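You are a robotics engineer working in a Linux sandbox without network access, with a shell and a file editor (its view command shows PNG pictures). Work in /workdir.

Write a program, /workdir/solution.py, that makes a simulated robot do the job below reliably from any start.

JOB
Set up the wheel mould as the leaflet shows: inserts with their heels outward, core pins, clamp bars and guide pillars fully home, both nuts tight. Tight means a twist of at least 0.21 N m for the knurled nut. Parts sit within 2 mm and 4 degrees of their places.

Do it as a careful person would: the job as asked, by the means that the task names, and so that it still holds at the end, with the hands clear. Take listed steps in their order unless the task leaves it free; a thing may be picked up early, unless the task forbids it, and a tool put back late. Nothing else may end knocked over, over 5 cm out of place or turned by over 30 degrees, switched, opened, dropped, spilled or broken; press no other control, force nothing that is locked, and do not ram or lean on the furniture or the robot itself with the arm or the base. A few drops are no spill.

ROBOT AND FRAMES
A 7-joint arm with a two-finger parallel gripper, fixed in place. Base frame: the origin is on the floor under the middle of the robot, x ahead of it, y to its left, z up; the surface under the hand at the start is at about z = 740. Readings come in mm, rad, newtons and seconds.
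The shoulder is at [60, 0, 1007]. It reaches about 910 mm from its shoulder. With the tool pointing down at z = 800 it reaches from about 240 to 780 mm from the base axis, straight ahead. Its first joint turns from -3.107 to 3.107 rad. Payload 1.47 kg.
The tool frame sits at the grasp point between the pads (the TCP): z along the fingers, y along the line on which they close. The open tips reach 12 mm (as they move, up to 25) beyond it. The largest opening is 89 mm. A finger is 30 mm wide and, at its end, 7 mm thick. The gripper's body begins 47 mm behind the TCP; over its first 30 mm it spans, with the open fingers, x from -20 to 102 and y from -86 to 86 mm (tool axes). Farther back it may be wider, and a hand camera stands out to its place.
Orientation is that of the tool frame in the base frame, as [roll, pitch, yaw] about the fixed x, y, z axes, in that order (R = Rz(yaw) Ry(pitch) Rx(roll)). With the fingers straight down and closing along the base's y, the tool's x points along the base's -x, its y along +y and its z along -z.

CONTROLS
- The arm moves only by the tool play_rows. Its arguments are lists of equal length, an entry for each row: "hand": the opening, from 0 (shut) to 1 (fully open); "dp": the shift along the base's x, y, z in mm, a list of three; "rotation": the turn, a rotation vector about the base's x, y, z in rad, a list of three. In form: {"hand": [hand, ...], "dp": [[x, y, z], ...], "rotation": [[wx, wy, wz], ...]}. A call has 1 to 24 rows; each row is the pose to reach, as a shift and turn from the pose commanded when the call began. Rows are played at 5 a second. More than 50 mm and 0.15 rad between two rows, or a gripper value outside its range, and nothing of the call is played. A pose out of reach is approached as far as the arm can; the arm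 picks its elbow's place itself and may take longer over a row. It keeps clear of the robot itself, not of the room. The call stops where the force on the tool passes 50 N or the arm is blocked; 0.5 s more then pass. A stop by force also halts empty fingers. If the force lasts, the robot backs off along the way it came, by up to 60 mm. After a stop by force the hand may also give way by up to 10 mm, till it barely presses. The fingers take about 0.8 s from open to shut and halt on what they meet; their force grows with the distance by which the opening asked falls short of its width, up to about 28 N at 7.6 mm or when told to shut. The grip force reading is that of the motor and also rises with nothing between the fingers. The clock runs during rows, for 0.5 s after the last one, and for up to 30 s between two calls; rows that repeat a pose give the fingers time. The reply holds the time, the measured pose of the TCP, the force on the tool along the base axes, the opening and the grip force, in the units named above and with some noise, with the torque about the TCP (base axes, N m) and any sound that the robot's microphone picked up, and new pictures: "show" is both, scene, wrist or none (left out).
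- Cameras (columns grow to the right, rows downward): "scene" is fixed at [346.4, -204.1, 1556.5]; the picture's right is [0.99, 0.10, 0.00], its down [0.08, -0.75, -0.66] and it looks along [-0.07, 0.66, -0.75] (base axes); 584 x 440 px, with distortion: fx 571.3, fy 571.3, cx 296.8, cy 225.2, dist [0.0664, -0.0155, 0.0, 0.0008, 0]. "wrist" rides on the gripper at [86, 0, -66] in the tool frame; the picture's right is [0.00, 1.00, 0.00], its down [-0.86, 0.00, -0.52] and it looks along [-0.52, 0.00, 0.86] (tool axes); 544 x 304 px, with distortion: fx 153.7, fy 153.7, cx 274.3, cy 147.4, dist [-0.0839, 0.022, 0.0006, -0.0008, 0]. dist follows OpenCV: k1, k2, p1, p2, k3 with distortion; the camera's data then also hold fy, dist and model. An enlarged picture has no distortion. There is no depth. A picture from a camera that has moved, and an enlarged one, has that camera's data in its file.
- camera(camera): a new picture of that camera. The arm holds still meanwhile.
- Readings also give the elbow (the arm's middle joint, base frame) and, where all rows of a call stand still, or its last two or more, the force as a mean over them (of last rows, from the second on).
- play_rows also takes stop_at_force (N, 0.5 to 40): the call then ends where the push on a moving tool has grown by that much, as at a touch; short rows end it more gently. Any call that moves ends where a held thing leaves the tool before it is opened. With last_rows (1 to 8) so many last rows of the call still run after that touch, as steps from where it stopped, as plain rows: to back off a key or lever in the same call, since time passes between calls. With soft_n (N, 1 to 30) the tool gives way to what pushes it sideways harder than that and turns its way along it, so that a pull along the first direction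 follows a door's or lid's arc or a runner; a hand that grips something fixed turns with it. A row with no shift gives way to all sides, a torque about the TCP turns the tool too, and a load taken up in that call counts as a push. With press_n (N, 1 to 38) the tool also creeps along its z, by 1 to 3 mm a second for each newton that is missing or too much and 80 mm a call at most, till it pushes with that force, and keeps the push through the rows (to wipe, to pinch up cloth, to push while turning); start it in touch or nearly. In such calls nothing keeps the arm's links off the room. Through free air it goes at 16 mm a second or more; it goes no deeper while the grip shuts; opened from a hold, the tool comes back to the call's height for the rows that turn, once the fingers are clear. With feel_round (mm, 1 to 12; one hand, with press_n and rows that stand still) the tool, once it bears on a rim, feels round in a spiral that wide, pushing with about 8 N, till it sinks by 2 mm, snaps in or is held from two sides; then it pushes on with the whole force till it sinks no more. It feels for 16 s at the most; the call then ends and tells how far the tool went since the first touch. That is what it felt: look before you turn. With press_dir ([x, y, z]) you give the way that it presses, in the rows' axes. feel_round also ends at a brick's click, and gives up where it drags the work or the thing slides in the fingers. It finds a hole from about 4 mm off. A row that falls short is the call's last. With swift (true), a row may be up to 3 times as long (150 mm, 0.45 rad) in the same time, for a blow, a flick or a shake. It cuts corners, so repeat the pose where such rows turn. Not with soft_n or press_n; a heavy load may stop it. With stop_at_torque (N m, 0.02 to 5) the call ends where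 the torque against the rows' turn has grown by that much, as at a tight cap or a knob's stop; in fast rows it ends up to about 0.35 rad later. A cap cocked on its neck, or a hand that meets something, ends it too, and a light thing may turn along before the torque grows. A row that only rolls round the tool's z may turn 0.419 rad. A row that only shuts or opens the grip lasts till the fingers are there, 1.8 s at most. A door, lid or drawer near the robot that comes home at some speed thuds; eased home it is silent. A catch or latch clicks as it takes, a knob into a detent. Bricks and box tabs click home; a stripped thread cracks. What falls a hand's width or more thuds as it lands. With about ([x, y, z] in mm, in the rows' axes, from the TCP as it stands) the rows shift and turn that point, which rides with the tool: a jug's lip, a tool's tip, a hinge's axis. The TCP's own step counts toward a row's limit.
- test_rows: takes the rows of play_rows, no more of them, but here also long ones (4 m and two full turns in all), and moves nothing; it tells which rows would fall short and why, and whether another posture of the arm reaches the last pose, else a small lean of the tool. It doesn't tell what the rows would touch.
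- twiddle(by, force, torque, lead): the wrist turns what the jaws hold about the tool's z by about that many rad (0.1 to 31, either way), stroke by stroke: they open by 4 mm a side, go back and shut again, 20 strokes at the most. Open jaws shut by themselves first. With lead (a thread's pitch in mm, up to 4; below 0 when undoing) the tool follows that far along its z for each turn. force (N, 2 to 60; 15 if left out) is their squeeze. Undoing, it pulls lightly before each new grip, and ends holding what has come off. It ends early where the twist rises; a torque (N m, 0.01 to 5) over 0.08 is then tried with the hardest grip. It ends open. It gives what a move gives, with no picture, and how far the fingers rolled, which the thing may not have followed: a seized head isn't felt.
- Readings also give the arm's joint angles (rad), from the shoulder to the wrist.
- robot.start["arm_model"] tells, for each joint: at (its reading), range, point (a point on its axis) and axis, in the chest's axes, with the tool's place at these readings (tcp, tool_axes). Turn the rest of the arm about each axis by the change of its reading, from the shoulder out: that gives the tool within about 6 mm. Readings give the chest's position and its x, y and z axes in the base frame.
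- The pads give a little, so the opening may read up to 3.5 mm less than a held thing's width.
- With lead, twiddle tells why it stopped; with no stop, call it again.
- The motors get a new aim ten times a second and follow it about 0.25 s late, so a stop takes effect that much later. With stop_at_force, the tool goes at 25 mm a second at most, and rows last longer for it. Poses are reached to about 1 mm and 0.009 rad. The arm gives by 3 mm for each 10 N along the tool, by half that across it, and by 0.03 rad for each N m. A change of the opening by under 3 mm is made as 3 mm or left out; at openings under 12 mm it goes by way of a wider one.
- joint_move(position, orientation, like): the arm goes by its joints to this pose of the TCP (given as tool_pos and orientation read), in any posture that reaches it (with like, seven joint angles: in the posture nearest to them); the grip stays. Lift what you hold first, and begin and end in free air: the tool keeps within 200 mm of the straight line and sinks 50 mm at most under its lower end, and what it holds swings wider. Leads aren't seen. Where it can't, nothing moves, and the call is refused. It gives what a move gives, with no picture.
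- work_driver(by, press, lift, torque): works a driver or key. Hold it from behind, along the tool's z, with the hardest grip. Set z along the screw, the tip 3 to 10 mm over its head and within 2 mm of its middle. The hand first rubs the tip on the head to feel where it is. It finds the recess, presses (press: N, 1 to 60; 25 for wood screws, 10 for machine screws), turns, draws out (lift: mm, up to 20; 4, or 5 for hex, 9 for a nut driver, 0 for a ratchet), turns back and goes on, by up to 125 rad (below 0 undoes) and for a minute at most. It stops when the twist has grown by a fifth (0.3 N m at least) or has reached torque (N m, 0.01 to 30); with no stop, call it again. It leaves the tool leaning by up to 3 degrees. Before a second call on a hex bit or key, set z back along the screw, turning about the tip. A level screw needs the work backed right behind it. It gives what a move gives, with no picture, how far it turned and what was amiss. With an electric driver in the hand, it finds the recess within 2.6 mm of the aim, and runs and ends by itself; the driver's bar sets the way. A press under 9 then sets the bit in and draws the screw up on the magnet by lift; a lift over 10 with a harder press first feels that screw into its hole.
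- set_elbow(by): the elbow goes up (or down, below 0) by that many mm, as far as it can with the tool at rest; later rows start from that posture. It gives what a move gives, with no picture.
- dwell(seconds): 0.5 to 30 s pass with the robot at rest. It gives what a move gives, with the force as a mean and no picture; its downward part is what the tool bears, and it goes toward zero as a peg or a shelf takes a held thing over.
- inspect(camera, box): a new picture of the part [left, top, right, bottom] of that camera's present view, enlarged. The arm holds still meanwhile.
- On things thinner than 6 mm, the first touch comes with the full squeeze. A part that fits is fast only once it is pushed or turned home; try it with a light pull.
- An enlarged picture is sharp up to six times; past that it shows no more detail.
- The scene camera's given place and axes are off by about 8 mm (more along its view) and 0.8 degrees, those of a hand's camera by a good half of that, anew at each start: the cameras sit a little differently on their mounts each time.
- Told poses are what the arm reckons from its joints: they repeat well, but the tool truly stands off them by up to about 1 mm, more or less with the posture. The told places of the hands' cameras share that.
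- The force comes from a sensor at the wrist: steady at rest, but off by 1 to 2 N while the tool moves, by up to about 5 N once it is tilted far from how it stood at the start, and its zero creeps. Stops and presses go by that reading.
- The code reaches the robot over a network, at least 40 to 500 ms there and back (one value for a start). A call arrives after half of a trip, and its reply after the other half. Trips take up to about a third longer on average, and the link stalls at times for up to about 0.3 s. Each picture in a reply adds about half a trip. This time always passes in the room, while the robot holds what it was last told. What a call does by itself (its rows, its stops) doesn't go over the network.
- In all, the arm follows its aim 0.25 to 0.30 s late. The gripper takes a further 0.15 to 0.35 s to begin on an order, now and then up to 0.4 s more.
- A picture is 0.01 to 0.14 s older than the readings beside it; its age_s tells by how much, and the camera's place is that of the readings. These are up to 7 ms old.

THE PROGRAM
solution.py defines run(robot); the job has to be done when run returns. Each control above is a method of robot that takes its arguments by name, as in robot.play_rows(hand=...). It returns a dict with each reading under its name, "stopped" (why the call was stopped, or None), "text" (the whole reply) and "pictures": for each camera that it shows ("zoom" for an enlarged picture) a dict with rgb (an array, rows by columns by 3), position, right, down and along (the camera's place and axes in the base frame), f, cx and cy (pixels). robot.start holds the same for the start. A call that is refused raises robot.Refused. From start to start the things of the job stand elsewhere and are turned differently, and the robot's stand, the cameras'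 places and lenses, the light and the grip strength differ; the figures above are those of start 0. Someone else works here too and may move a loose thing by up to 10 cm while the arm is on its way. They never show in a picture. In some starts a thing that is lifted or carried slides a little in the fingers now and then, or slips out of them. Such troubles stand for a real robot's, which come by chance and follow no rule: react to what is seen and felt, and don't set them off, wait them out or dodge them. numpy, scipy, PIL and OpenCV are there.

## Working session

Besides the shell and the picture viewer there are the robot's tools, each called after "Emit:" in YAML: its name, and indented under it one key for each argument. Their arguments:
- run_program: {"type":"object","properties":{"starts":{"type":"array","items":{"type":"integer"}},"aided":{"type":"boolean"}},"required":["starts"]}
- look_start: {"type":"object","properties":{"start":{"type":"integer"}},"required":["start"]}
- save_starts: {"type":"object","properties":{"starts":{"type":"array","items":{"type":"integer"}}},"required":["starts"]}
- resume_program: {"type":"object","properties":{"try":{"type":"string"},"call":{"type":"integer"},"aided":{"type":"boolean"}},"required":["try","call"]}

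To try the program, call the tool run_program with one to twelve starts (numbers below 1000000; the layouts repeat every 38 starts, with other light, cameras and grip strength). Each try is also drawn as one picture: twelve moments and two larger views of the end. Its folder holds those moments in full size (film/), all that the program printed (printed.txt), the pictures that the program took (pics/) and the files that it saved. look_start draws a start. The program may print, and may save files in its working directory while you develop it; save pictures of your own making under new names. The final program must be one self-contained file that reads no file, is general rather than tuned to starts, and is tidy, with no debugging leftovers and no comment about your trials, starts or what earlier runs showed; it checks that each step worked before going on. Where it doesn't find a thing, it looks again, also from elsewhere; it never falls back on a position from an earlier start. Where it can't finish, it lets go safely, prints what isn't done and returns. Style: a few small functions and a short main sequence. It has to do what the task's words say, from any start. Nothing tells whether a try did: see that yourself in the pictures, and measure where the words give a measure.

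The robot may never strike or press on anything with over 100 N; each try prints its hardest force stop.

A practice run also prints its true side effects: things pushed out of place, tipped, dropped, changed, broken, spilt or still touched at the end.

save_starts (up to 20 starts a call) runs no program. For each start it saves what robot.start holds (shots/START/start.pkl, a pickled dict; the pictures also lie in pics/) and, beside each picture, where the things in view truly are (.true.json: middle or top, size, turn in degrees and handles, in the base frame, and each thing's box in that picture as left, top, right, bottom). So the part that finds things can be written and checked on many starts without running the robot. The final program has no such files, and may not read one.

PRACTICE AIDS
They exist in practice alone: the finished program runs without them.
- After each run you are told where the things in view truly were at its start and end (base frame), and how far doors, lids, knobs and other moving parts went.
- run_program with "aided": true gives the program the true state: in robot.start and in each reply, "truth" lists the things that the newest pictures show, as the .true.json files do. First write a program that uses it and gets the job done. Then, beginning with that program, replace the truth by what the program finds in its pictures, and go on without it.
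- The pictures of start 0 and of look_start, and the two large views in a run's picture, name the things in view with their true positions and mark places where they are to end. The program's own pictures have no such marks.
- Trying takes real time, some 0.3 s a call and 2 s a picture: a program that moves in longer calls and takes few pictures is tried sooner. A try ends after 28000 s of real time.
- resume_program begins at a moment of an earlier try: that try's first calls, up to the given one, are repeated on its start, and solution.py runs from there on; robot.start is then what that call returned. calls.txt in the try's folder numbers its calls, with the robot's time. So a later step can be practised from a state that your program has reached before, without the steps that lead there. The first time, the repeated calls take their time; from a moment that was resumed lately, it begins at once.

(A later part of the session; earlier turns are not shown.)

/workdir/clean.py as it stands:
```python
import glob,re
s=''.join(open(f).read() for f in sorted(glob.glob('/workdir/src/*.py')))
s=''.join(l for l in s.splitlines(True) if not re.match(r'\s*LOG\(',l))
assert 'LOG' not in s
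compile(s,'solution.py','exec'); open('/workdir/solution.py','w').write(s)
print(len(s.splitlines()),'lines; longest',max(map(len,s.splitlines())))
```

```bash
cd /workdir; cat src/c_arm.py src/d_bench.py
```

```text
# ---------------------------------------------------------------- moving

class Trouble(Exception):
    """A step did not work."""


class Cramped(Trouble):
    """The arm has come too near the robot's body."""


def setbacks(robot):
    """The errors that a step may end in; ValueError stands for a picture that makes no sense."""
    return Trouble, ValueError, robot.Refused


def tool_at(x, y, z, heading, lean=0.0):
    """The tool pointing down with the camera toward `heading`; a lean raises the camera."""
    return flat(x, y, z, heading) @ frame(turn=(PI, 0, 0)) @ frame(turn=(0, lean, 0))


def lean_of(pose):
    return np.arccos(np.clip(-pose[2, 2], -1, 1))


def bearing(pose):
    return np.arctan2(pose[1, 3] - SHOULDER[1], pose[0, 3] - SHOULDER[0])


def roll_of(pose):
    """The last joint's turn: 0 with the camera away from the robot, which it cannot face."""
    return wrap(yaw_of(pose) - PI - bearing(pose))


def wrist_of(pose):
    """From the shoulder to the wrist: along the tool's z (real) and across it (imaginary)."""
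    offset = pose[:3, 3] - SHOULDER
    along = offset @ pose[:3, 2]
    return complex(along - 247, np.sqrt(offset @ offset - along ** 2) - 76)


def reachable(pose):
    """Whether the arm gets there with its elbow up, its wrist bent and no joint at its end."""
    wrist = wrist_of(pose)
    span = abs(wrist)
    if not (185 if lean_of(pose) < 0.1 else 230) < span < FULL_SPAN:
        return False
    forearm = np.arccos((FOREARM ** 2 + span ** 2 - UPPER_ARM ** 2) / (2 * FOREARM * span)) + 0.22
    return np.angle(wrist) - forearm > 0.2 and abs(roll_of(pose)) < 2.85


def drawn_in(pose, by):
    """The pose, moved toward the robot, but no nearer than the arm can work."""
    outward = np.array([np.cos(bearing(pose)), np.sin(bearing(pose)), 0])
    return frame(-outward * min(by, (pose[:3, 3] - SHOULDER) @ outward - 270)) @ pose


def within_reach(pose):
    longest = 76 + np.sqrt(615 ** 2 - (pose[2, 3] + 247 - SHOULDER[2]) ** 2)
    return drawn_in(pose, max(0, norm(pose[:2, 3] - SHOULDER[:2]) - longest))


def plumb(pose):
    """The pose without its lean, drawn in as far as that needs."""
    return within_reach(tool_at(*pose[:3, 3], yaw_of(pose) + PI))


class Arm:
    def __init__(self, robot):
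        self.robot, self.state = robot, robot.start
        self.aim, self.opening = self.pose, robot.start["opening"]
        self.lens = robot.start["pictures"]["wrist"]
        self.camera = inv(self.pose) @ View(self.lens).told
        self.mount = np.eye(4)

    @property
    def pose(self):
        turn = Rotation.from_euler("xyz", self.state["orientation"]).as_rotvec()
        return frame(self.state["tool_pos"], turn)

    def rows(self, poses):
        return dict(hand=[float(np.clip(self.opening / FULL_OPENING, 0, 1))] * len(poses),
                    dp=[(pose[:3, 3] - self.aim[:3, 3]).tolist() for pose in poses],
                    rotation=[rotvec(pose @ inv(self.aim)).tolist() for pose in poses])

    def play(self, poses, **options):
        """Plays poses as rows; tells why the call stopped, if it did."""
        self.state = self.robot.play_rows(**self.rows(poses), **options)
        self.aim, load = poses[-1], self.state["contact_force"][2]
        if self.state["stopped"] or "press_n" in options:
            self.aim = raised(self.pose, -0.35 * max(0, load - 2))
        elif load < 4:
            error = inv(self.aim) @ self.pose
            share = 0.4 if norm(error[:3, 3]) < 1.2 else 1.0
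            self.aim = self.aim @ frame(share * error[:3, 3], share * rotvec(error))
        return self.state["stopped"]

    def path(self, start, goal, step):
        """Poses on the straight way to the goal, turning as the last joint allows."""
        roll = roll_of(start)
        if start is self.aim:
            roll = wrap(roll + self.state["joint angles"][6]) - self.state["joint angles"][6]
        turn = roll_of(goal) - roll + wrap(bearing(goal) - bearing(start))
        rest = rotvec(inv(start) @ flat(0, 0, 0, -turn) @ goal)
        shift = goal[:3, 3] - start[:3, 3]
        count = int(1.3 * max(norm(shift) / step, (abs(turn) + norm(rest)) / 0.145)) + 1
        shares = np.arange(1, count + 1) / count
        shares -= 0.29 * np.sin(2 * PI * shares) / (2 * PI)
        poses = [flat(0, 0, 0, turn * s) @ start @ frame(turn=rest * s) for s in shares]
        for pose, s in zip(poses, shares):
            pose[:3, 3] = start[:3, 3] + shift * s
        return poses

    def move(self, *goals, step=45, **options):
        for goal in goals:
            poses = self.path(self.aim, goal, step) + [goal] * 2 * (goal is goals[-1])
            for first in range(0, len(poses), 24):
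                if stopped := self.play(poses[first:first + 24], **options):
                    return stopped
        return None

    def go(self, *goals):
        for way in (goals, goals[-1:]):
            if stopped := self.move(*way):
                raise (Cramped if "robot's body" in stopped else Trouble)(f"the arm was {stopped.split(';')[0]}")
            if norm(self.pose[:3, 3] - goals[-1][:3, 3]) < 3 and norm(rotvec(inv(self.pose) @ goals[-1])) < 0.05:
                return
        raise Trouble("the arm fell short of its aim")

    def raise_elbow(self):
        """Keeps the elbow up and the wrist unflipped, and so the joints away from their ends."""
        if 0.6 < abs(self.state["joint angles"][2]) < 1.4:
            self.state = self.robot.set_elbow(by=200)
            LOG('elbow', self.state["joint angles"][2])
        _, _, swivel, _, twist, bend, _ = self.state["joint angles"]
        if abs(swivel) > 1.1 or abs(twist) > 2 or bend < 0:
            self.unwind()

    def unwind(self):
        """Takes the plain posture in free air near the robot, and comes back."""
        here = self.aim
        clear = at_height(drawn_in(here, norm(here[:2, 3] - SHOULDER[:2]) - 400), TABLE + 250)
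        if not reachable(clear):
            clear = plumb(clear)
        self.move(at_height(here, clear[2, 3]), clear)
        with suppress(self.robot.Refused):
            self.state = self.robot.joint_move(
                position=clear[:3, 3].tolist(),
                orientation=Rotation.from_matrix(clear[:3, :3]).as_euler("xyz").tolist(),
                like=[bearing(clear), -0.3, 0, 2.1, 0, 1.2, -roll_of(clear)])
        LOG('joint_move', np.array(self.state['joint angles']))
        self.aim = self.pose
        self.go(at_height(here, clear[2, 3]), here)

    def close_in(self, goal):
        """Goes down the last 6 mm to the goal in steps that each mend the error left."""
        for height in (4.5, 3, 1.5, 0):
            self.aim = self.pose
            self.go(raised(goal, height))
        self.aim = self.pose

    def grip(self, opening):
        self.opening = opening
        self.play([self.aim] * 2)

    def touch(self, depth, force=4):
        """Goes down by at most `depth`; tells whether something was met."""
        return bool(self.move(raised(self.aim, -depth), step=2.5, stop_at_force=force))

    def look(self, points=None):
        """A wrist picture, enlarged so that it just takes in the points."""
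        blind = moved(self.pose, hand_solids(self.state["opening"])[3:])
        if points is None:
            return View(self.robot.camera(camera="wrist")["pictures"]["wrist"], self.mount, blind)
        whole = View(self.lens)
        whole.pose = self.pose @ self.camera @ self.mount
        pixels = whole.project(np.asarray(points))
        half = np.maximum(np.ptp(pixels, axis=0) / whole.size, 1 / 6).max().clip(0, 1) * whole.size / 2
        middle = ((pixels.min(0) + pixels.max(0)) / 2).clip(half, whole.size - half)
        box = np.concatenate([middle - half, middle + half]).round().astype(int).tolist()
        return View(self.robot.inspect(camera="wrist", box=box)["pictures"]["zoom"], self.mount, blind)


# ---------------------------------------------------------------- knowing the bench

STANDS = ((0, -60, 230, 215), (-40, -110, 200, 270), (40, 0, 210, 270))     # x, y, z and breadth of a survey
OVERVIEW = (0, -60, 230, 340)


def facing_away(pose):
    """The bolster's pose with its y away from the robot; its two ends are alike."""
    return pose if pose[:2, 1] @ pose[:2, 3] > 0 else pose @ flat(0, 0, 0, PI)


def bolster_in(view, near, span):
    """The bolster as one view shows it, whatever the camera's error."""
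    found = [fit(BOLSTER, facing_away(guess.pose), [view], (8, 8, 8, 0.02, 0.02, 0.05), reaches=(6, 4, 2, 1))
             for guess in likely_places(BOLSTER, view, TABLE + BOLSTER.height, near[:2, 3], span, 3)]
    return max(found, key=lambda thing: thing.score, default=Thing(BOLSTER, near, 0))


def find_bolster(arm):
    """Looks where the first pictures suggest it, then all round."""
    z = TABLE + BOLSTER.height
    hints = [hint for picture in arm.robot.start["pictures"].values()
             for hint in likely_places(BOLSTER, View(picture), z, SHOULDER, 900, 2)]
    stations = [facing_away(hint.pose) for hint in sorted(hints, key=lambda hint: -hint.score)]
    stations += [flat(0, 0, z, bearing(arm.pose) + turn) @ flat(500, 0, 0, -PI / 2)
                 for turn in (0, -0.5, -1, -1.5, 0.5)]
    for station in stations:
        with suppress(Cramped):
            arm.go(within_reach(station @ tool_at(30, -40, 260, PI)))
        found = bolster_in(arm.look(around(station, 200, 150)), station, 300)
        if found.score > 0.55:
            return flat(*found.pose[:2, 3], z, yaw_of(found.pose))
    raise Trouble("the bolster is not to be seen")


def agree(views, home):
    """The bolster's pose and the camera's seat on the hand that suit all views."""
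    spread = np.array([20, 20, 0, 0, 0, 0.1, 5, 5, 5, 0.012, 0.012, 0.012])
    seen = [inv(view.pose) @ bolster_in(view, home, 130).pose for view in views]

    def misses(x):
        corners = around(shifted(home, x * spread), 100, 60)
        return np.concatenate([x] + [(around(shifted(view.told, (x * spread)[6:]) @ pose, 100, 60) - corners).ravel()
                                     for view, pose in zip(views, seen)])

    x = least_squares(misses, np.zeros(12), loss="soft_l1").x * spread
    for view in views:
        view.pose = shifted(view.told, x[6:])
    return fit(BOLSTER, shifted(home, x), views, (8, 8, 0, 0, 0, 0.05), reaches=(3, 2, 1, 0.7), mount=spread[6:])


def calibrate(arm):
    """Finds the bolster, and the seat of the hand's camera from several views of it."""
    for _ in range(3):
        views, home = [], find_bolster(arm)
        for x, y, z, heading in [(30, -40, 180, PI), (-70, 0, 120, 0.75 * PI), (0, -60, 150, PI / 2),
                                 (-20, 30, 110, 0), (0, -60, 130, -PI / 4)]:
            with suppress(Cramped):
                arm.go(within_reach(home @ tool_at(x, y, z, heading)))
            views.append(arm.look(around(home, 115, 75)))
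        bolster = agree(views, home)
        if bolster.score > 0.72:
            arm.mount = inv(views[0].told) @ views[0].pose
            return bolster, views
    raise Trouble("the views of the bolster do not agree")


class Bench:
    """What is known of the things on the bench."""

    def __init__(self, arm):
        self.arm, self.held = arm, None
        self.loose, self.doubted, self.filled, self.leaflet, self.felt = [], [], [], [], []
        self.stands, self.memory = cycle(STANDS), None
        self.bolster, views = calibrate(arm)
        self.survey(views)
        self.area = Delaunay([*self.bolster.bounds()[:, :2], *(thing.pose[:2, 3] for thing in self.loose)])

    def seat(self, kind, index):
        return Thing(kind, self.bolster.pose @ kind.seats[index])

    def vacant(self, kind):
        return [index for index in range(len(kind.seats)) if (kind, index) not in self.filled]

    def waiting(self, kind):
        return [thing for thing in self.loose if thing.kind.part is kind]

    def lacks(self, kind):
        """Whether a part of this kind is unaccounted for."""
        return sum(not thing.among(self.doubted) for thing in self.waiting(kind)) < len(self.vacant(kind))

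    def things(self):
        return [self.bolster] + [self.seat(*place) for place in self.filled] + self.loose

    def solids(self, but=None):
        return self.leaflet + self.felt + [
            solid for thing in self.things() if thing is not but for solid in thing.solids()]

    def inland(self, spots, radius):
        """Which points of a circle round each spot lie in the area where things have been seen."""
        return self.area.find_simplex(spots[..., None, :2] + ring(0, 0, 0, radius, 8)[:, :2]) >= 0

    def exposed(self, tool):
        """Whether the hand's camera would hang low outside the area that is known."""
        camera = apply(tool, (95, 0, -47))
        return camera[2] < TABLE + 65 and not self.inland(camera, 0).any()

    def way_to(self, goal):
        """The way that best keeps the hand off the leaflet and within reach."""
        start, hand = self.arm.aim, skin(hand_solids(self.arm.opening))

        def ease(way):
            poses = [pose for a, b in zip([start] + way, way) for pose in self.arm.path(a, b, 45)]
            gap = distance(self.leaflet, np.vstack([apply(pose, hand) for pose in poses])).min()
            return min(gap // 4, 5) - min(3, sum(not reachable(pose) for pose in poses))

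        detours = [[drawn_in(start, by), drawn_in(goal, by), goal] for by in (70, 150, 250)]
        return max([[goal], *detours, [plumb(start), plumb(goal), goal]], key=ease)

    def travel(self, goal, hang=25):
        """Goes up, across and down to the goal; the load hangs so far below the TCP."""
        arm, over = self.arm, at_height(goal, max(CLEAR + hang, goal[2, 3]))
        if arm.aim[2, 3] < CLEAR + hang - 1:
            arm.go(at_height(arm.aim, CLEAR + hang))
        arm.raise_elbow()
        try:
            arm.go(*self.way_to(over))
        except Cramped:
            arm.unwind()
            arm.go(*self.way_to(over))
        arm.raise_elbow()
        if over[2, 3] > goal[2, 3] + 0.1:
            arm.go(goal)

    def check_bolster(self, held=()):
        """Fits the bolster anew from where the hand is."""
        view = self.arm.look(around(self.bolster.pose, 105, 67))
        found = refit(self.bolster, [view], self.solids(but=self.bolster) + list(held))
        LOG('bolster', found.score, (inv(self.bolster.pose) @ found.pose)[:2, 3])
        if found.score < 0.45:
            raise Trouble("the bolster is not where it was")
        self.bolster = found

    def doubt(self, thing, why="is not where it was"):
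        """Strikes a thing off the list, and so calls for a new survey."""
        self.loose.remove(thing)
        self.doubted.append(thing)
        raise Trouble(f"the {thing.kind.name} {why}")

    def check_around(self, target):
        """Makes sure that what stood round the target has not been moved."""
        view = self.arm.look(around(target.pose, 120, 120))
        for thing in self.loose:
            near = thing is not target and apart(thing.pose, target.pose) < 130
            if near and not thing.kind.upright and not thing.among(self.doubted):
                shown = view.sees(apply(thing.pose, thing.kind.patch[:, :3]), self.solids()).all()
                if shown and refit(thing, [view], self.solids(but=thing)).score < 0.2:
                    self.doubt(thing)

    def proud(self, kind, index):
        """How far above this seat a close look shows a part to stand; None if it shows none."""
        seat = self.seat(kind, index)
        view = self.arm.look(seat.bounds(12))
        for guess in (0, 6, 12, 18):
            found = fit(kind, raised(seat.pose, guess), [view], (1.5, 1.5, 4, 0, 0, 0.02), reaches=CLOSE)
            LOG('SEATED', kind.name, index, found.score, (inv(seat.pose) @ found.pose)[:3, 3], darkness(found, view))
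            if confirmed(found, view) and apart(found.pose, seat.pose) < 2.5:
                return found.pose[2, 3] - seat.pose[2, 3]
        return None

    def tiles(self, ahead, side, height, width):
        """Pictures of the bench, strip by strip."""
        home = self.bolster.pose @ flat(ahead, 0, 0)
        self.arm.grip(FULL_OPENING)
        for x, heading in [(-290, 0), (-110, 0), (50, 0), (210, 0), (230, PI), (60, PI), (-110, PI), (-270, PI)]:
            with suppress(Cramped):
                self.travel(within_reach(home @ tool_at(x, side, height, heading)))
            yield self.arm.look(around(home @ flat(x, 0, -15), 135, width))

    def memorize(self):
        self.memory = list(self.tiles(*OVERVIEW)), self.things()

    def stray(self, kind):
        """A cloud of points on what may be a part, which has turned up among the things since they were memorized."""
        (befores, then), now = self.memory, self.things()
        come_or_gone = [solid for these, those in ((then, now), (now, then))
                        for thing in these if not thing.among(those) for solid in thing.solids()]
        volume = sum(8 * half.prod() for _, half, _ in kind.solids)
        clouds = changes(befores, list(self.tiles(*OVERVIEW)), self.solids(), come_or_gone, volume / 4)
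        LOG('stray', [(len(c), c.mean(0).round().tolist()) for c in sorted(clouds, key=len)[::-1][:3]])
        return max((cloud for cloud in clouds if self.inland(cloud.mean(0), 50).any()), key=len, default=None)

    def survey(self, earlier=()):
        """Looks over the bench, each time from other places, and lists the loose things."""
        views, self.views = list(earlier), []
        for tile in self.tiles(*next(self.stands)):
            self.views.append(tile)
            if not self.leaflet:
                views.append(self.arm.look())
        if not self.leaflet and (leaflet := find_leaflet(views + self.views)):
            self.leaflet = leaflet.solids()
        self.tint = np.median(np.vstack([tile.rgb.reshape(-1, 3) for tile in self.views]), axis=0)
        if earlier:
            self.loose = self.pick_out(self.standing(STEPS))
        else:
            self.follow_bolster()
            self.loose = self.pick_out(self.lying() + self.standing((*STEPS, UPTURNED, *TUMBLED)))
        LOG('survey', len(self.loose), [t.kind.name[-3:] + '%.2f' % t.score for t in self.loose[-4:]])

    def follow_bolster(self):
        """Notices if the bolster has been moved."""
        found = max((bolster_in(view, self.bolster.pose, 220) for view in self.views), key=lambda seen: seen.score)
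        LOG('follow', found.score, (inv(self.bolster.pose) @ found.pose)[:3, 3])
        if found.score > 0.45 and apart(found.pose, self.bolster.pose) > 4:
            self.bolster = Thing(BOLSTER, flat(*found.pose[:2, 3], TABLE + BOLSTER.height, yaw_of(found.pose)))

    def lying(self):
        """The pins and pillars on their sides on which several views agree."""
        seen = [thing for view in self.views
                for thing in lying_in(view, self.tint, view.middle, 300, self.bolster.solids())]
        votes = [sum(other.score for other in seen if other.kind is thing.kind and apart(other.pose, thing.pose) < 5
                     and abs(other.pose[:2, 0] @ thing.pose[:2, 0]) > 0.95) for thing in seen]
        return [Thing(thing.kind, thing.pose, vote + thing.score) for thing, vote in zip(seen, votes) if vote > 1.4]

    def standing(self, kinds):
        """Standing things, each rated by all views together and by the two that bear it out best."""
        guesses, rated, taken = [], [], self.leaflet + self.bolster.solids()
        for view, kind in product(self.views, [HOLDER] + [kind for kind in kinds if self.vacant(kind.part)]):
            guesses += [best_twin(guess, view) for guess in rough_places(kind, view, self.tint)
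                        if not overlaps(guess, taken)]
        for guess in sorted(guesses, key=lambda guess: -guess.score):
            if guess.score > 0.5 and not overlaps(guess, taken) and not guess.among(rated):
                scores = sorted(refit(guess, [view], taken).score for view in self.views)
                joint = refit(guess, self.views, taken, 5)
                rated.append(Thing(guess.kind, joint.pose, (joint.score + np.mean(scores[-2:])) / 2))
        return rated

    def pick_out(self, candidates):
        """The likeliest candidates that leave each other room, no more of a kind than are still loose."""
        def credit(thing):
            return thing.score + 0.15 * thing.among(self.loose)

        chosen, taken = [], self.leaflet + self.bolster.solids()
        wanted = {kind: len(self.vacant(kind)) for kind in STEPS} | {HOLDER: 1}
        for thing in sorted(candidates + [replace(old, score=0.46) for old in self.loose], key=credit, reverse=True):
            if (credit(thing) > 0.6 and wanted[thing.kind.part] and not overlaps(thing, taken)
                    and norm(thing.pose[:2, 3] - SHOULDER[:2]) < 850
                    and all(apart(thing.pose, other.pose) > 9 for other in chosen)):
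                wanted[thing.kind.part] -= 1
                taken += thing.solids()
                chosen.append(thing)
        return chosen


def overlaps(thing, solids):
    foot = apply(at_height(thing.pose, TABLE + 6), thing.kind.edges[:, :3] * (1, 1, 0))
    return distance(solids, foot).min() < (-4 if thing.kind in LYING else -1)
```

```bash
cd /workdir; cat src/e_plan.py
```

```text
# ---------------------------------------------------------------- planning

SLACK = 7.0         # by which the open fingers are wider than the part
RIGHTING = 0.96     # the hand's largest lean at the bench top; the rest of a right angle is its least


@dataclass(eq=False)
class Grasp:
    thing: Thing
    hold: np.ndarray        # the part's pose in the tool's frame
    width: float
    direct: bool            # whether the part can go into its seat, or be stood up, like this
    cost: float             # how much less secure it is than the plain grasp
    skew: float = 0.0       # by which the closing fingers turn the part on the bench

    @property
    def tool(self):
        return self.thing.pose @ flat(0, 0, 0, self.skew) @ inv(self.hold)

    @property
    def opening(self):
        return self.width + (2 * SLACK if self.thing.kind in LYING else SLACK) + 50 * abs(self.skew)

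    @property
    def hang(self):
        """How far the part, or else the hand, reaches below the TCP."""
        return max(30, self.tool[2, 3] - self.thing.bounds(0)[:, 2].min())

    def room(self, solids, tool=None):
        """How far the open hand, and a part that it turns, stay from the solids."""
        tool = self.tool if tool is None else tool
        near = [solid for solid in solids if distance([solid], tool[:3, 3]) < 190]
        turned = moved(self.hold, self.thing.kind.solids) if self.skew else []
        return distance(near, apply(tool, skin(hand_solids(self.opening) + turned))).min()


def grips(kind):
    """Where the fingers can close on a part: place and heading, width, and the lean that leads straight on."""
    if kind is INSERT:
        return [(flat(0, 0, 0, k * PI / 2), kind.width, None if k % 2 else 0) for k in range(4)]
    if kind is BAR:
        return [(flat(-2.85, 0, 0, turn), kind.width, 0) for turn in (PI / 2, -PI / 2)]
    if not kind.period:
        return [(flat(0, 0, 0, k * PI / 12), kind.width, 0) for k in range(24)]
    found = [(flat(0, y, 0, turn), np.ptp(kind.edges[:, 0]), None) for y in (0, 10, -10) for turn in (PI / 2, -PI / 2)]
    for turn, lean in product((0, PI), (RIGHTING, RIGHTING - PI / 2)):
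        place = flat(0, 0, 0, turn) @ flat(-np.sign(lean) * kind.setback, 0, 0)
        if any(lean_of(inv(pose) @ place @ tool_at(0, 0, 0, 0, lean)) < RIGHTING + 0.01 for _, pose in kind.better):
            found.append((place, kind.width, lean))
    return found


def grasps(thing, skew=0.0):
    """All ways to take a part from above; a leaning hand reaches farther, or nearer."""
    kind = thing.kind
    for place, width, straight in grips(kind):
        floor = min(kind.height - 2, 10.5 if straight is None else 99)
        for lean in {straight or 0, 0, 0.2, 0.35, 0.5, 0.65, 0.8, 0.92, -0.25}:
            depth = min(kind.depth + 8 * abs(lean), floor - (15 - 13 * abs(lean)) * abs(np.sin(lean)))
            tool = place @ tool_at(0, 0, -depth, 0, lean) @ flat(13 * lean, 0, -tip_length(width))
            cost = 0 if lean == straight else 5 * abs(lean) + 2 * (straight is None)
            grasp = Grasp(thing, inv(tool), width, lean == straight and not skew, cost, skew)
            if reachable(grasp.tool):
                yield grasp


def goals(bench, grasp):
    """The vacant seats that the hand can serve with this grasp, with their merits."""
    kind = grasp.thing.kind
    near = bench.leaflet + [solid for thing in bench.loose if thing is not grasp.thing for solid in thing.solids()]
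    for index, turn in product(bench.vacant(kind), [0] if kind.period else np.arange(12) * PI / 6):
        seat = kind.seats[index] @ flat(0, 0, 0, turn)
        tool = bench.bolster.pose @ seat @ inv(grasp.hold)
        if reachable(tool) and reachable(at_height(tool, LOOKOUT)):
            yield min(grasp.room(near, tool), 15) - abs(abs(roll_of(tool)) - 1), index, seat


def is_direct(bench, grasp):
    return grasp.direct and (
        grasp.thing.kind not in (INSERT, BAR) or any(goal[0] > 0 for goal in goals(bench, grasp)))


def merit(bench, grasp):
    """A grasp is good if it has room, is secure and leads straight on."""
    gap = grasp.room(bench.solids(but=grasp.thing))
    return (min(gap, 10) - 10 * (gap < 1.5) + 8 * is_direct(bench, grasp)
            - 6 * bench.exposed(grasp.tool) - grasp.cost - 0.5 * abs(roll_of(grasp.tool)))


def best_grasp(bench, things):
    """The best way to take one of the things; a far bar that lies crosswise can only be taken askew."""
    options = [grasp for thing in things for grasp in grasps(thing)]
    for skew in (0.35, 0.7):
        options = options or [grasp for thing in things if thing.kind is BAR
                              for way in (skew, -skew) for grasp in grasps(thing, way)]
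    if not options:
        bench.doubt(things[0], "is out of reach")
    return max(options, key=lambda grasp: merit(bench, grasp))


def straddles(bench, cloud):
    """Merits, tool poses and openings with which the fingers close on a cloud of points and on nothing known."""
    middle, lowest = cloud.mean(0), max(TABLE + 3, cloud[:, 2].min() - 3)
    near = [solid for solid in bench.solids() if distance([solid], middle) < 150]
    for heading, aside, height in product(np.arange(24) * PI / 12, (0, -6, 6, -12, 12), range(0, 28, 3)):
        tips = tool_at(*middle[:2], lowest + height, heading) @ flat(aside, 0, 0)
        x, y, beyond = apply(inv(tips), cloud).T
        tool, opening = raised(tips, tip_length(0)), 2 * np.percentile(abs(y), 95) + 2 * SLACK
        caught = ((abs(x) < 13) & (beyond < -2)).sum()
        if caught and opening < 75 and reachable(tool):
            swept = hand_solids(opening) + [block(-15, 15, -opening / 2, opening / 2, 0, tip_length(0))]
            if (gap := distance(near, apply(tool, skin(swept))).min()) > 1:
                yield caught * min(gap, 3) / opening ** 2, tool, opening


def clearings(bench):
    """The emptiest spots between the places where things have been seen on the bench."""
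    spots = level_grid(bench.bolster.pose[:2, 3], 320, TABLE + 8, 10).reshape(-1, 3)
    reach = norm((spots - SHOULDER)[:, :2], axis=1)
    spots = spots[bench.inland(spots, 25).all(1) & (reach > 340) & (reach < 620)]
    free = distance(bench.solids(), spots)
    for _ in range(20):
        spot = spots[free.argmax()]
        free[norm(spots - spot, axis=1) < 55] = 0
        yield spot[:2]


def turned_up(grasp):
    """The grasp of a fallen part as it is to be set down; an upturned pin is first laid on its side."""
    thing = grasp.thing
    if thing.kind is UPTURNED:
        return replace(grasp, hold=inv(tool_at(0, 0, 11, 0, RIGHTING)))
    kind, pose = min(thing.kind.better, key=lambda better: lean_of(inv(grasp.hold @ better[1])))
    return replace(grasp, thing=Thing(kind, thing.pose @ pose), hold=grasp.hold @ pose)


def free_place(bench, grasp):
    """A pose on the bench at which the held part can be set down and taken better."""
    kind, solids, places = grasp.thing.kind, bench.solids(), []
    for (rank, spot), turn in product(enumerate(clearings(bench)), np.arange(12) * PI / 6):
        if rank > 6 and any(easy for easy, _, _ in places):
            break
        there = Thing(kind, flat(*spot, TABLE + kind.height, turn))
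        tool = there.pose @ inv(grasp.hold)
        gap = min(grasp.room(solids, tool), distance(solids, skin(there.solids())).min(), 25)
        if gap > 3 and reachable(tool):
            later = max(merit(bench, again) for again in grasps(there)) if kind.period else 0
            easy = abs(roll_of(tool)) < (2.6 if lean_of(tool) < 0.1 else 1.7)
            places.append((easy, 0.5 * gap + later - abs(roll_of(tool)) - 20 * bench.exposed(tool), there.pose))
    return max(places, key=lambda place: place[:2])[2] if places else None


def setting_down(bench, grasp):
    """The grasp, moved to a free place; a fallen part is turned up if there is room for that."""
    turning = grasp.direct and grasp.thing.kind.upright
    for way in [turned_up(grasp), grasp] if turning else [grasp]:
        if (pose := free_place(bench, way)) is not None:
            return replace(way, thing=Thing(way.thing.kind, pose))
    raise Trouble("there is no free place on the bench")
```

```bash
cd /workdir; cat src/f_job.py
```

```text
# ---------------------------------------------------------------- handling

def sight(bench, thing):
    """Finds a loose part anew in a close picture; one that only the survey shows may rest on another thing."""
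    kind, others = thing.kind, bench.solids(but=thing)
    if kind in LYING:
        view = bench.arm.look(thing.bounds(25))
        seen = lying_in(view, bench.tint, thing.pose[:2, 3], 70, bench.bolster.solids())
        found = min((one for one in seen if one.kind is kind), default=Thing(kind, thing.pose, 0),
                    key=lambda one: apart(one.pose, thing.pose))
    else:
        view = bench.arm.look(thing.bounds(12))
        found = best_twin(thing, view, others)
        if not confirmed(found, view) and thing.among(bench.doubted):
            perched = fit(kind, raised(thing.pose, 5), [view, *bench.views], (5, 5, 5, 0, 0, 0), others, (7, *CLOSE))
            found = best_twin(perched, view, others)
    LOG('sight', found.score, found.pose[:2, 3] - thing.pose[:2, 3], wrap(yaw_of(found.pose) - yaw_of(thing.pose)))
    if not confirmed(found, view):
        bench.doubt(thing)
    thing.pose = found.pose


def choose(bench, kind):
    """Goes over the part to take next, which may be one that is in the way, and plans its grasp."""
    if not bench.waiting(kind):
        raise Trouble(f"no {kind.name} is to be seen")
    standing = [thing for thing in bench.waiting(kind) if thing.kind is kind]
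    grasp = best_grasp(bench, standing or bench.waiting(kind))
    in_the_way = [thing for thing in bench.loose
                  if thing is not grasp.thing and thing.kind is not HOLDER and grasp.room(thing.solids()) < 1]
    if in_the_way:
        grasp = best_grasp(bench, in_the_way)
    bench.arm.grip(grasp.opening)
    bench.travel(at_height(grasp.tool, LOOKOUT))
    sight(bench, grasp.thing)
    bench.check_around(grasp.thing)
    return best_grasp(bench, [grasp.thing])


def take(bench, grasp):
    arm, thing = bench.arm, grasp.thing
    arm.grip(grasp.opening)
    bench.travel(raised(grasp.tool, thing.kind.depth + 30))
    if thing.kind not in LYING:
        sight(bench, thing)
    if norm(rotvec(inv(arm.aim) @ grasp.tool)) > 0.3:
        raise Trouble(f"the {thing.kind.name} has turned")
    arm.go(raised(grasp.tool, thing.kind.depth + 12))
    arm.move(grasp.tool, step=4, stop_at_force=6)
    if arm.pose[2, 3] > grasp.tool[2, 3] + 2.5:
        bench.felt += fingertips(raised(arm.pose, -4), grasp.opening)
        raise Trouble(f"the fingers met something beside the {thing.kind.name}")
    arm.grip(0)
    if abs(arm.state["opening"] - grasp.width) > 3:
        arm.grip(grasp.opening)
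        raise Trouble(f"the fingers missed the {thing.kind.name}")
    centred = grasp.hold[1, 3]
    grasp.hold = inv(arm.pose) @ thing.pose @ flat(0, 0, 0, grasp.skew)
    grasp.hold[1, 3], grasp.skew = centred, 0.0
    bench.loose.remove(thing)
    bench.held, bench.felt = grasp, []


def check_hold(bench, grasp):
    """Measures how the part lies in the fingers, as it may have slid; tells whether that worked."""
    arm, kind = bench.arm, grasp.thing.kind
    held = Thing(kind, arm.pose @ grasp.hold)
    view = arm.look(held.bounds(12))
    for slid in (0, 5, 10):
        found = fit(kind, raised(held.pose, -slid), [view], (3, 3, 3, 0.05, 0.05, 0.03), reaches=CLOSE)
        hold = inv(arm.pose) @ found.pose
        LOG('hand', kind.name, found.score, hold[:3, 3] - grasp.hold[:3, 3], np.degrees(rotvec(hold @ inv(grasp.hold))), arm.state['opening'])
        shown = confirmed(found, view) and (kind is BAR or found.score > 0.7)
        if shown and abs(arm.state["opening"] - grasp.width) < 3:
            if norm(rotvec(hold @ inv(grasp.hold))) < 0.03:
                hold[:3, :3] = grasp.hold[:3, :3]
            grasp.hold = hold
            return True
    return False


def let_go(bench):
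    if bench.held:
        bench.arm.grip(bench.held.opening)
        bench.held = None


def set_aside(bench, held):
    """Puts the held part on a free spot."""
    arm, kind, grasp = bench.arm, held.thing.kind, setting_down(bench, held)
    LOG('aside', (inv(bench.bolster.pose) @ grasp.thing.pose)[:2, 3], roll_of(grasp.tool), lean_of(grasp.tool))
    bench.travel(raised(grasp.tool, 30), grasp.hang)
    if not kind.upright:
        check_hold(bench, grasp)
    arm.go(raised(grasp.tool, 14))
    met = arm.touch(22, force=5)
    LOG('set', met, arm.pose[2, 3] - grasp.tool[2, 3])
    if not met or arm.pose[2, 3] > grasp.tool[2, 3] + 10:
        bench.felt += grasp.thing.solids()
        raise Trouble(f"the {kind.name} does not meet the bench where it should")
    arm.go(arm.pose)
    let_go(bench)
    bench.loose.append(grasp.thing)
    arm.go(at_height(arm.aim, CLEAR + 40))


def lower(bench, grasp, goal):
    """Lowers the held part to the goal, feeling for the way where it bears on a rim."""
    arm, tool = bench.arm, goal @ inv(grasp.hold)

    def left():
        return (arm.pose @ grasp.hold)[2, 3] - goal[2, 3]

    for force in (6, 10, 10, 10, 10):
        arm.move(raised(tool, -1.5), step=2, stop_at_force=force)
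        LOG('down', bool(arm.state['stopped']), (inv(tool) @ arm.pose)[:3, 3] * (1, 1, -1))
        if left() > 2 and not check_hold(bench, grasp):
            break
        if left() <= 2:
            return
        arm.play([arm.aim] * 4, press_n=12, feel_round=3)
        LOG('feel', (arm.state['stopped'] or '')[16:60], (inv(tool) @ arm.pose)[:3, 3] * (1, 1, -1), arm.state['contact_force'])
        arm.move(arm.pose)
        tool = raised(arm.pose, -left())
    raise Trouble(f"the {grasp.thing.kind.name} does not go in")


def tighten(arm, seat):
    """Runs the nut between the fingers down its stud until the twist is well above the one asked."""
    def twiddle(by, torque):
        arm.state = arm.robot.twiddle(by=by, force=20, torque=torque, lead=1.25)
        arm.aim, arm.opening = arm.pose, arm.state["opening"]
        LOG('twiddle', arm.state['stopped'], arm.state['fingers rolled'], arm.pose[:3, 3] - seat[:3, 3])
        return "torque asked" in (arm.state["stopped"] or "")

    lowest = seat[2, 3] + tip_length(NUT.width) - NUT.depth + 2
    for _ in range(5):
        if twiddle(31, 0.25) and (twiddle(1, 0.31) or twiddle(1, 0.25)):
            return
        arm.go(tool_at(*seat[:2, 3], max(arm.aim[2, 3], lowest), yaw_of(arm.aim) + PI))
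    raise Trouble("the nut does not get tight")


def press_home(bench, kind, top):
    """Pushes on a part's top with shut fingers."""
    arm = bench.arm
    x, y, z = apply(top, (0, 25 * (kind is BAR), 0))
    arm.grip(0)
    arm.go(tool_at(x, y, z + tip_length(0) + 22, yaw_of(arm.aim) + PI))
    arm.touch(30, force=20)
    arm.go(at_height(arm.aim, z + tip_length(0) + 40))
    arm.grip(kind.width + SLACK)


def finish(bench, kind, index):
    """Gets the part that stands in its seat between the fingers fully home, and checks that it is."""
    arm, seat = bench.arm, bench.seat(kind, index).pose
    if kind is NUT:
        tighten(arm, seat)
    arm.go(raised(arm.aim, 45))
    if (proud := bench.proud(kind, index)) is None:
        bench.check_bolster()
        proud = bench.proud(kind, index)
    if proud is not None and proud > 3.5 and kind is not NUT:
        press_home(bench, kind, seat)
        proud = bench.proud(kind, index)
    if proud is None or proud > 4:
        raise Trouble(f"the {kind.name} is not home")
    bench.filled.append((kind, index))


def install(bench, grasp):
    arm, kind = bench.arm, grasp.thing.kind
    options = list(goals(bench, grasp))
    if not options:
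        raise Trouble(f"the seat of the {kind.name} is out of reach")
    _, index, seat = max(options, key=lambda goal: goal[0])

    def tool(height):
        return raised(bench.bolster.pose @ seat @ inv(grasp.hold), height)

    def line_up():
        if not check_hold(bench, grasp):
            raise Trouble(f"the {kind.name} has slipped")
        bench.check_bolster(moved(arm.pose @ grasp.hold, kind.solids))

    bench.travel(at_height(tool(0), CLEAR + grasp.hang), grasp.hang)
    line_up()
    arm.go(at_height(tool(0), arm.aim[2, 3]), tool(kind.entry + 10))
    line_up()
    arm.close_in(tool(kind.entry + 2))
    LOG('over', (inv(tool(kind.entry + 2)) @ arm.pose)[:3, 3] * (1, 1, -1), np.degrees(rotvec(inv(tool(0)) @ arm.pose)))
    lower(bench, grasp, raised(bench.bolster.pose @ seat, 8 if kind in (BAR, NUT) else 0))
    if kind is not NUT:
        let_go(bench)
    bench.held = None
    finish(bench, kind, index)


def free_hand(bench):
    if bench.held:
        bench.arm.grip(0)
        if bench.arm.state["opening"] > 4:
            set_aside(bench, bench.held)
    let_go(bench)
    bench.arm.go(at_height(bench.arm.aim, max(LOOKOUT, bench.arm.aim[2, 3])))


def dislodge(bench, cloud):
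    """Takes a part, marked by a cloud of points, just as it rests, and lays it on a free spot."""
    arm, options = bench.arm, list(straddles(bench, cloud))
    if not options:
        LOG('straddle none')
        bench.felt = []
        return
    _, tool, opening = max(options, key=lambda option: option[0])
    arm.grip(opening)
    bench.travel(raised(tool, 50))
    arm.move(tool, step=4, stop_at_force=6)
    arm.grip(0)
    LOG('straddle', tool[:3, 3], opening, arm.pose[2, 3], arm.state['opening'])
    if arm.state["opening"] > 4 and not arm.move(raised(arm.aim, 30), step=4, stop_at_force=15):
        bench.felt, spot = [], flat(*next(clearings(bench)), 0)
        bench.travel(tool_at(*spot[:2, 3], TABLE + 100, bearing(spot)), 80)
        arm.touch(80)
    else:
        bench.felt += fingertips(tool, opening)
    arm.grip(opening)
    arm.go(at_height(arm.aim, LOOKOUT))
    bench.survey()


def drag(bench, grasp):
    """Slides a flat part that leaves the fingers no room out into the open, bearing on its top."""
    arm, solids, cloud = bench.arm, bench.solids(), skin(grasp.thing.solids())
    way = max(ring(0, 0, 0, 10, 12)[:, :3],
              key=lambda way: sum(distance(solids, cloud + k * way).min() for k in (1, 2, 3)))
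    arm.grip(0)
    bench.travel(frame(0.5 * way) @ raised(grasp.tool, 40))
    if arm.touch(45):
        LOG('drag from', arm.pose[:3, 3], way, arm.state['contact_force'])
        arm.move(frame(3 * way) @ arm.aim, step=3, press_n=10)
        LOG('drag to', arm.pose[:3, 3], arm.state['contact_force'], arm.state['stopped'])
    arm.go(at_height(arm.aim, LOOKOUT))
    bench.felt = []
    bench.survey()


def recover(bench, kind):
    """Sets down what is held and looks over the bench anew; a missing part may be in a seat, or astray."""
    free_hand(bench)
    bench.survey()
    for index in bench.vacant(kind):
        if bench.lacks(kind):
            x, y, z = bench.seat(kind, index).pose[:3, 3]
            tool = tool_at(x, y, z + 60, bearing(bench.bolster.pose))
            bench.arm.grip(kind.width + SLACK)
            bench.travel(tool)
            if (proud := bench.proud(kind, index)) is not None:
                if kind is NUT:
                    bench.arm.touch(60 - proud - tip_length(kind.width) + kind.depth - 1.5)
                finish(bench, kind, index)
    if bench.lacks(kind) and (cloud := bench.stray(kind)) is not None:
        dislodge(bench, cloud)


def handle(bench, kind):
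    """Fits the next part; one that cannot go straight in is set aside, to be taken anew."""
    grasp = choose(bench, kind)
    straight = grasp.thing.kind is kind and is_direct(bench, grasp)
    LOG('GRASP', grasp.thing.kind.name, merit(bench, grasp), straight, grasp.thing.pose[:2, 3], roll_of(grasp.tool), lean_of(grasp.tool), grasp.room(bench.solids(but=grasp.thing)), grasp.skew)
    if grasp.room(bench.solids(but=grasp.thing)) >= 0:
        take(bench, grasp)
        (install if straight else set_aside)(bench, grasp)
    else:
        bench.loose.remove(grasp.thing)
        if grasp.thing.kind is BAR:
            drag(bench, grasp)
        else:
            dislodge(bench, skin(grasp.thing.solids()))


def fit_all(bench, kind):
    """Fills all seats of a kind."""
    trouble = None
    bench.memorize()
    for _ in range(2 * len(kind.seats) + 24):
        try:
            if trouble:
                recover(bench, kind)
                trouble = None
            elif bench.vacant(kind):
                handle(bench, kind)
        except setbacks(bench.arm.robot) as error:
            trouble = error
            LOG('TROUBLE', error, bench.arm.state['opening'])
    if bench.vacant(kind):
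        raise Trouble(trouble or f"no way was found to fit the {kind.name}")


def withdraw(bench):
    """Leaves the hand empty and clear; what finds no free place is let go where it first touches."""
    try:
        free_hand(bench)
    except setbacks(bench.arm.robot):
        if bench.held:
            bench.arm.touch(200, force=5)
            let_go(bench)
        bench.arm.move(raised(bench.arm.aim, 80))


def run(robot):
    bench = None
    try:
        bench = Bench(Arm(robot))
        LOG(bench.bolster.score, bench.bolster.pose[:2, 3], bench.arm.mount[:3, 3], rotvec(bench.arm.mount) * 1000)
        for kind in STEPS:
            fit_all(bench, kind)
        print("The wheel mould is set up.")
    except setbacks(robot) as trouble:
        missing = {kind.name: len(bench.vacant(kind) if bench else kind.seats) for kind in STEPS}
        print(f"Stopped, as {trouble}. Not fitted:",
              ", ".join(f"{count} x {name}" for name, count in missing.items() if count))
    if bench:
        withdraw(bench)
```

```bash
cd /workdir; cp -r src src_037; python3 clean.py; cp solution.py sol_037_clean.py; python3 -m pyflakes solution.py 2>/dev/null | head
```

```text
1520 lines; longest 119
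```

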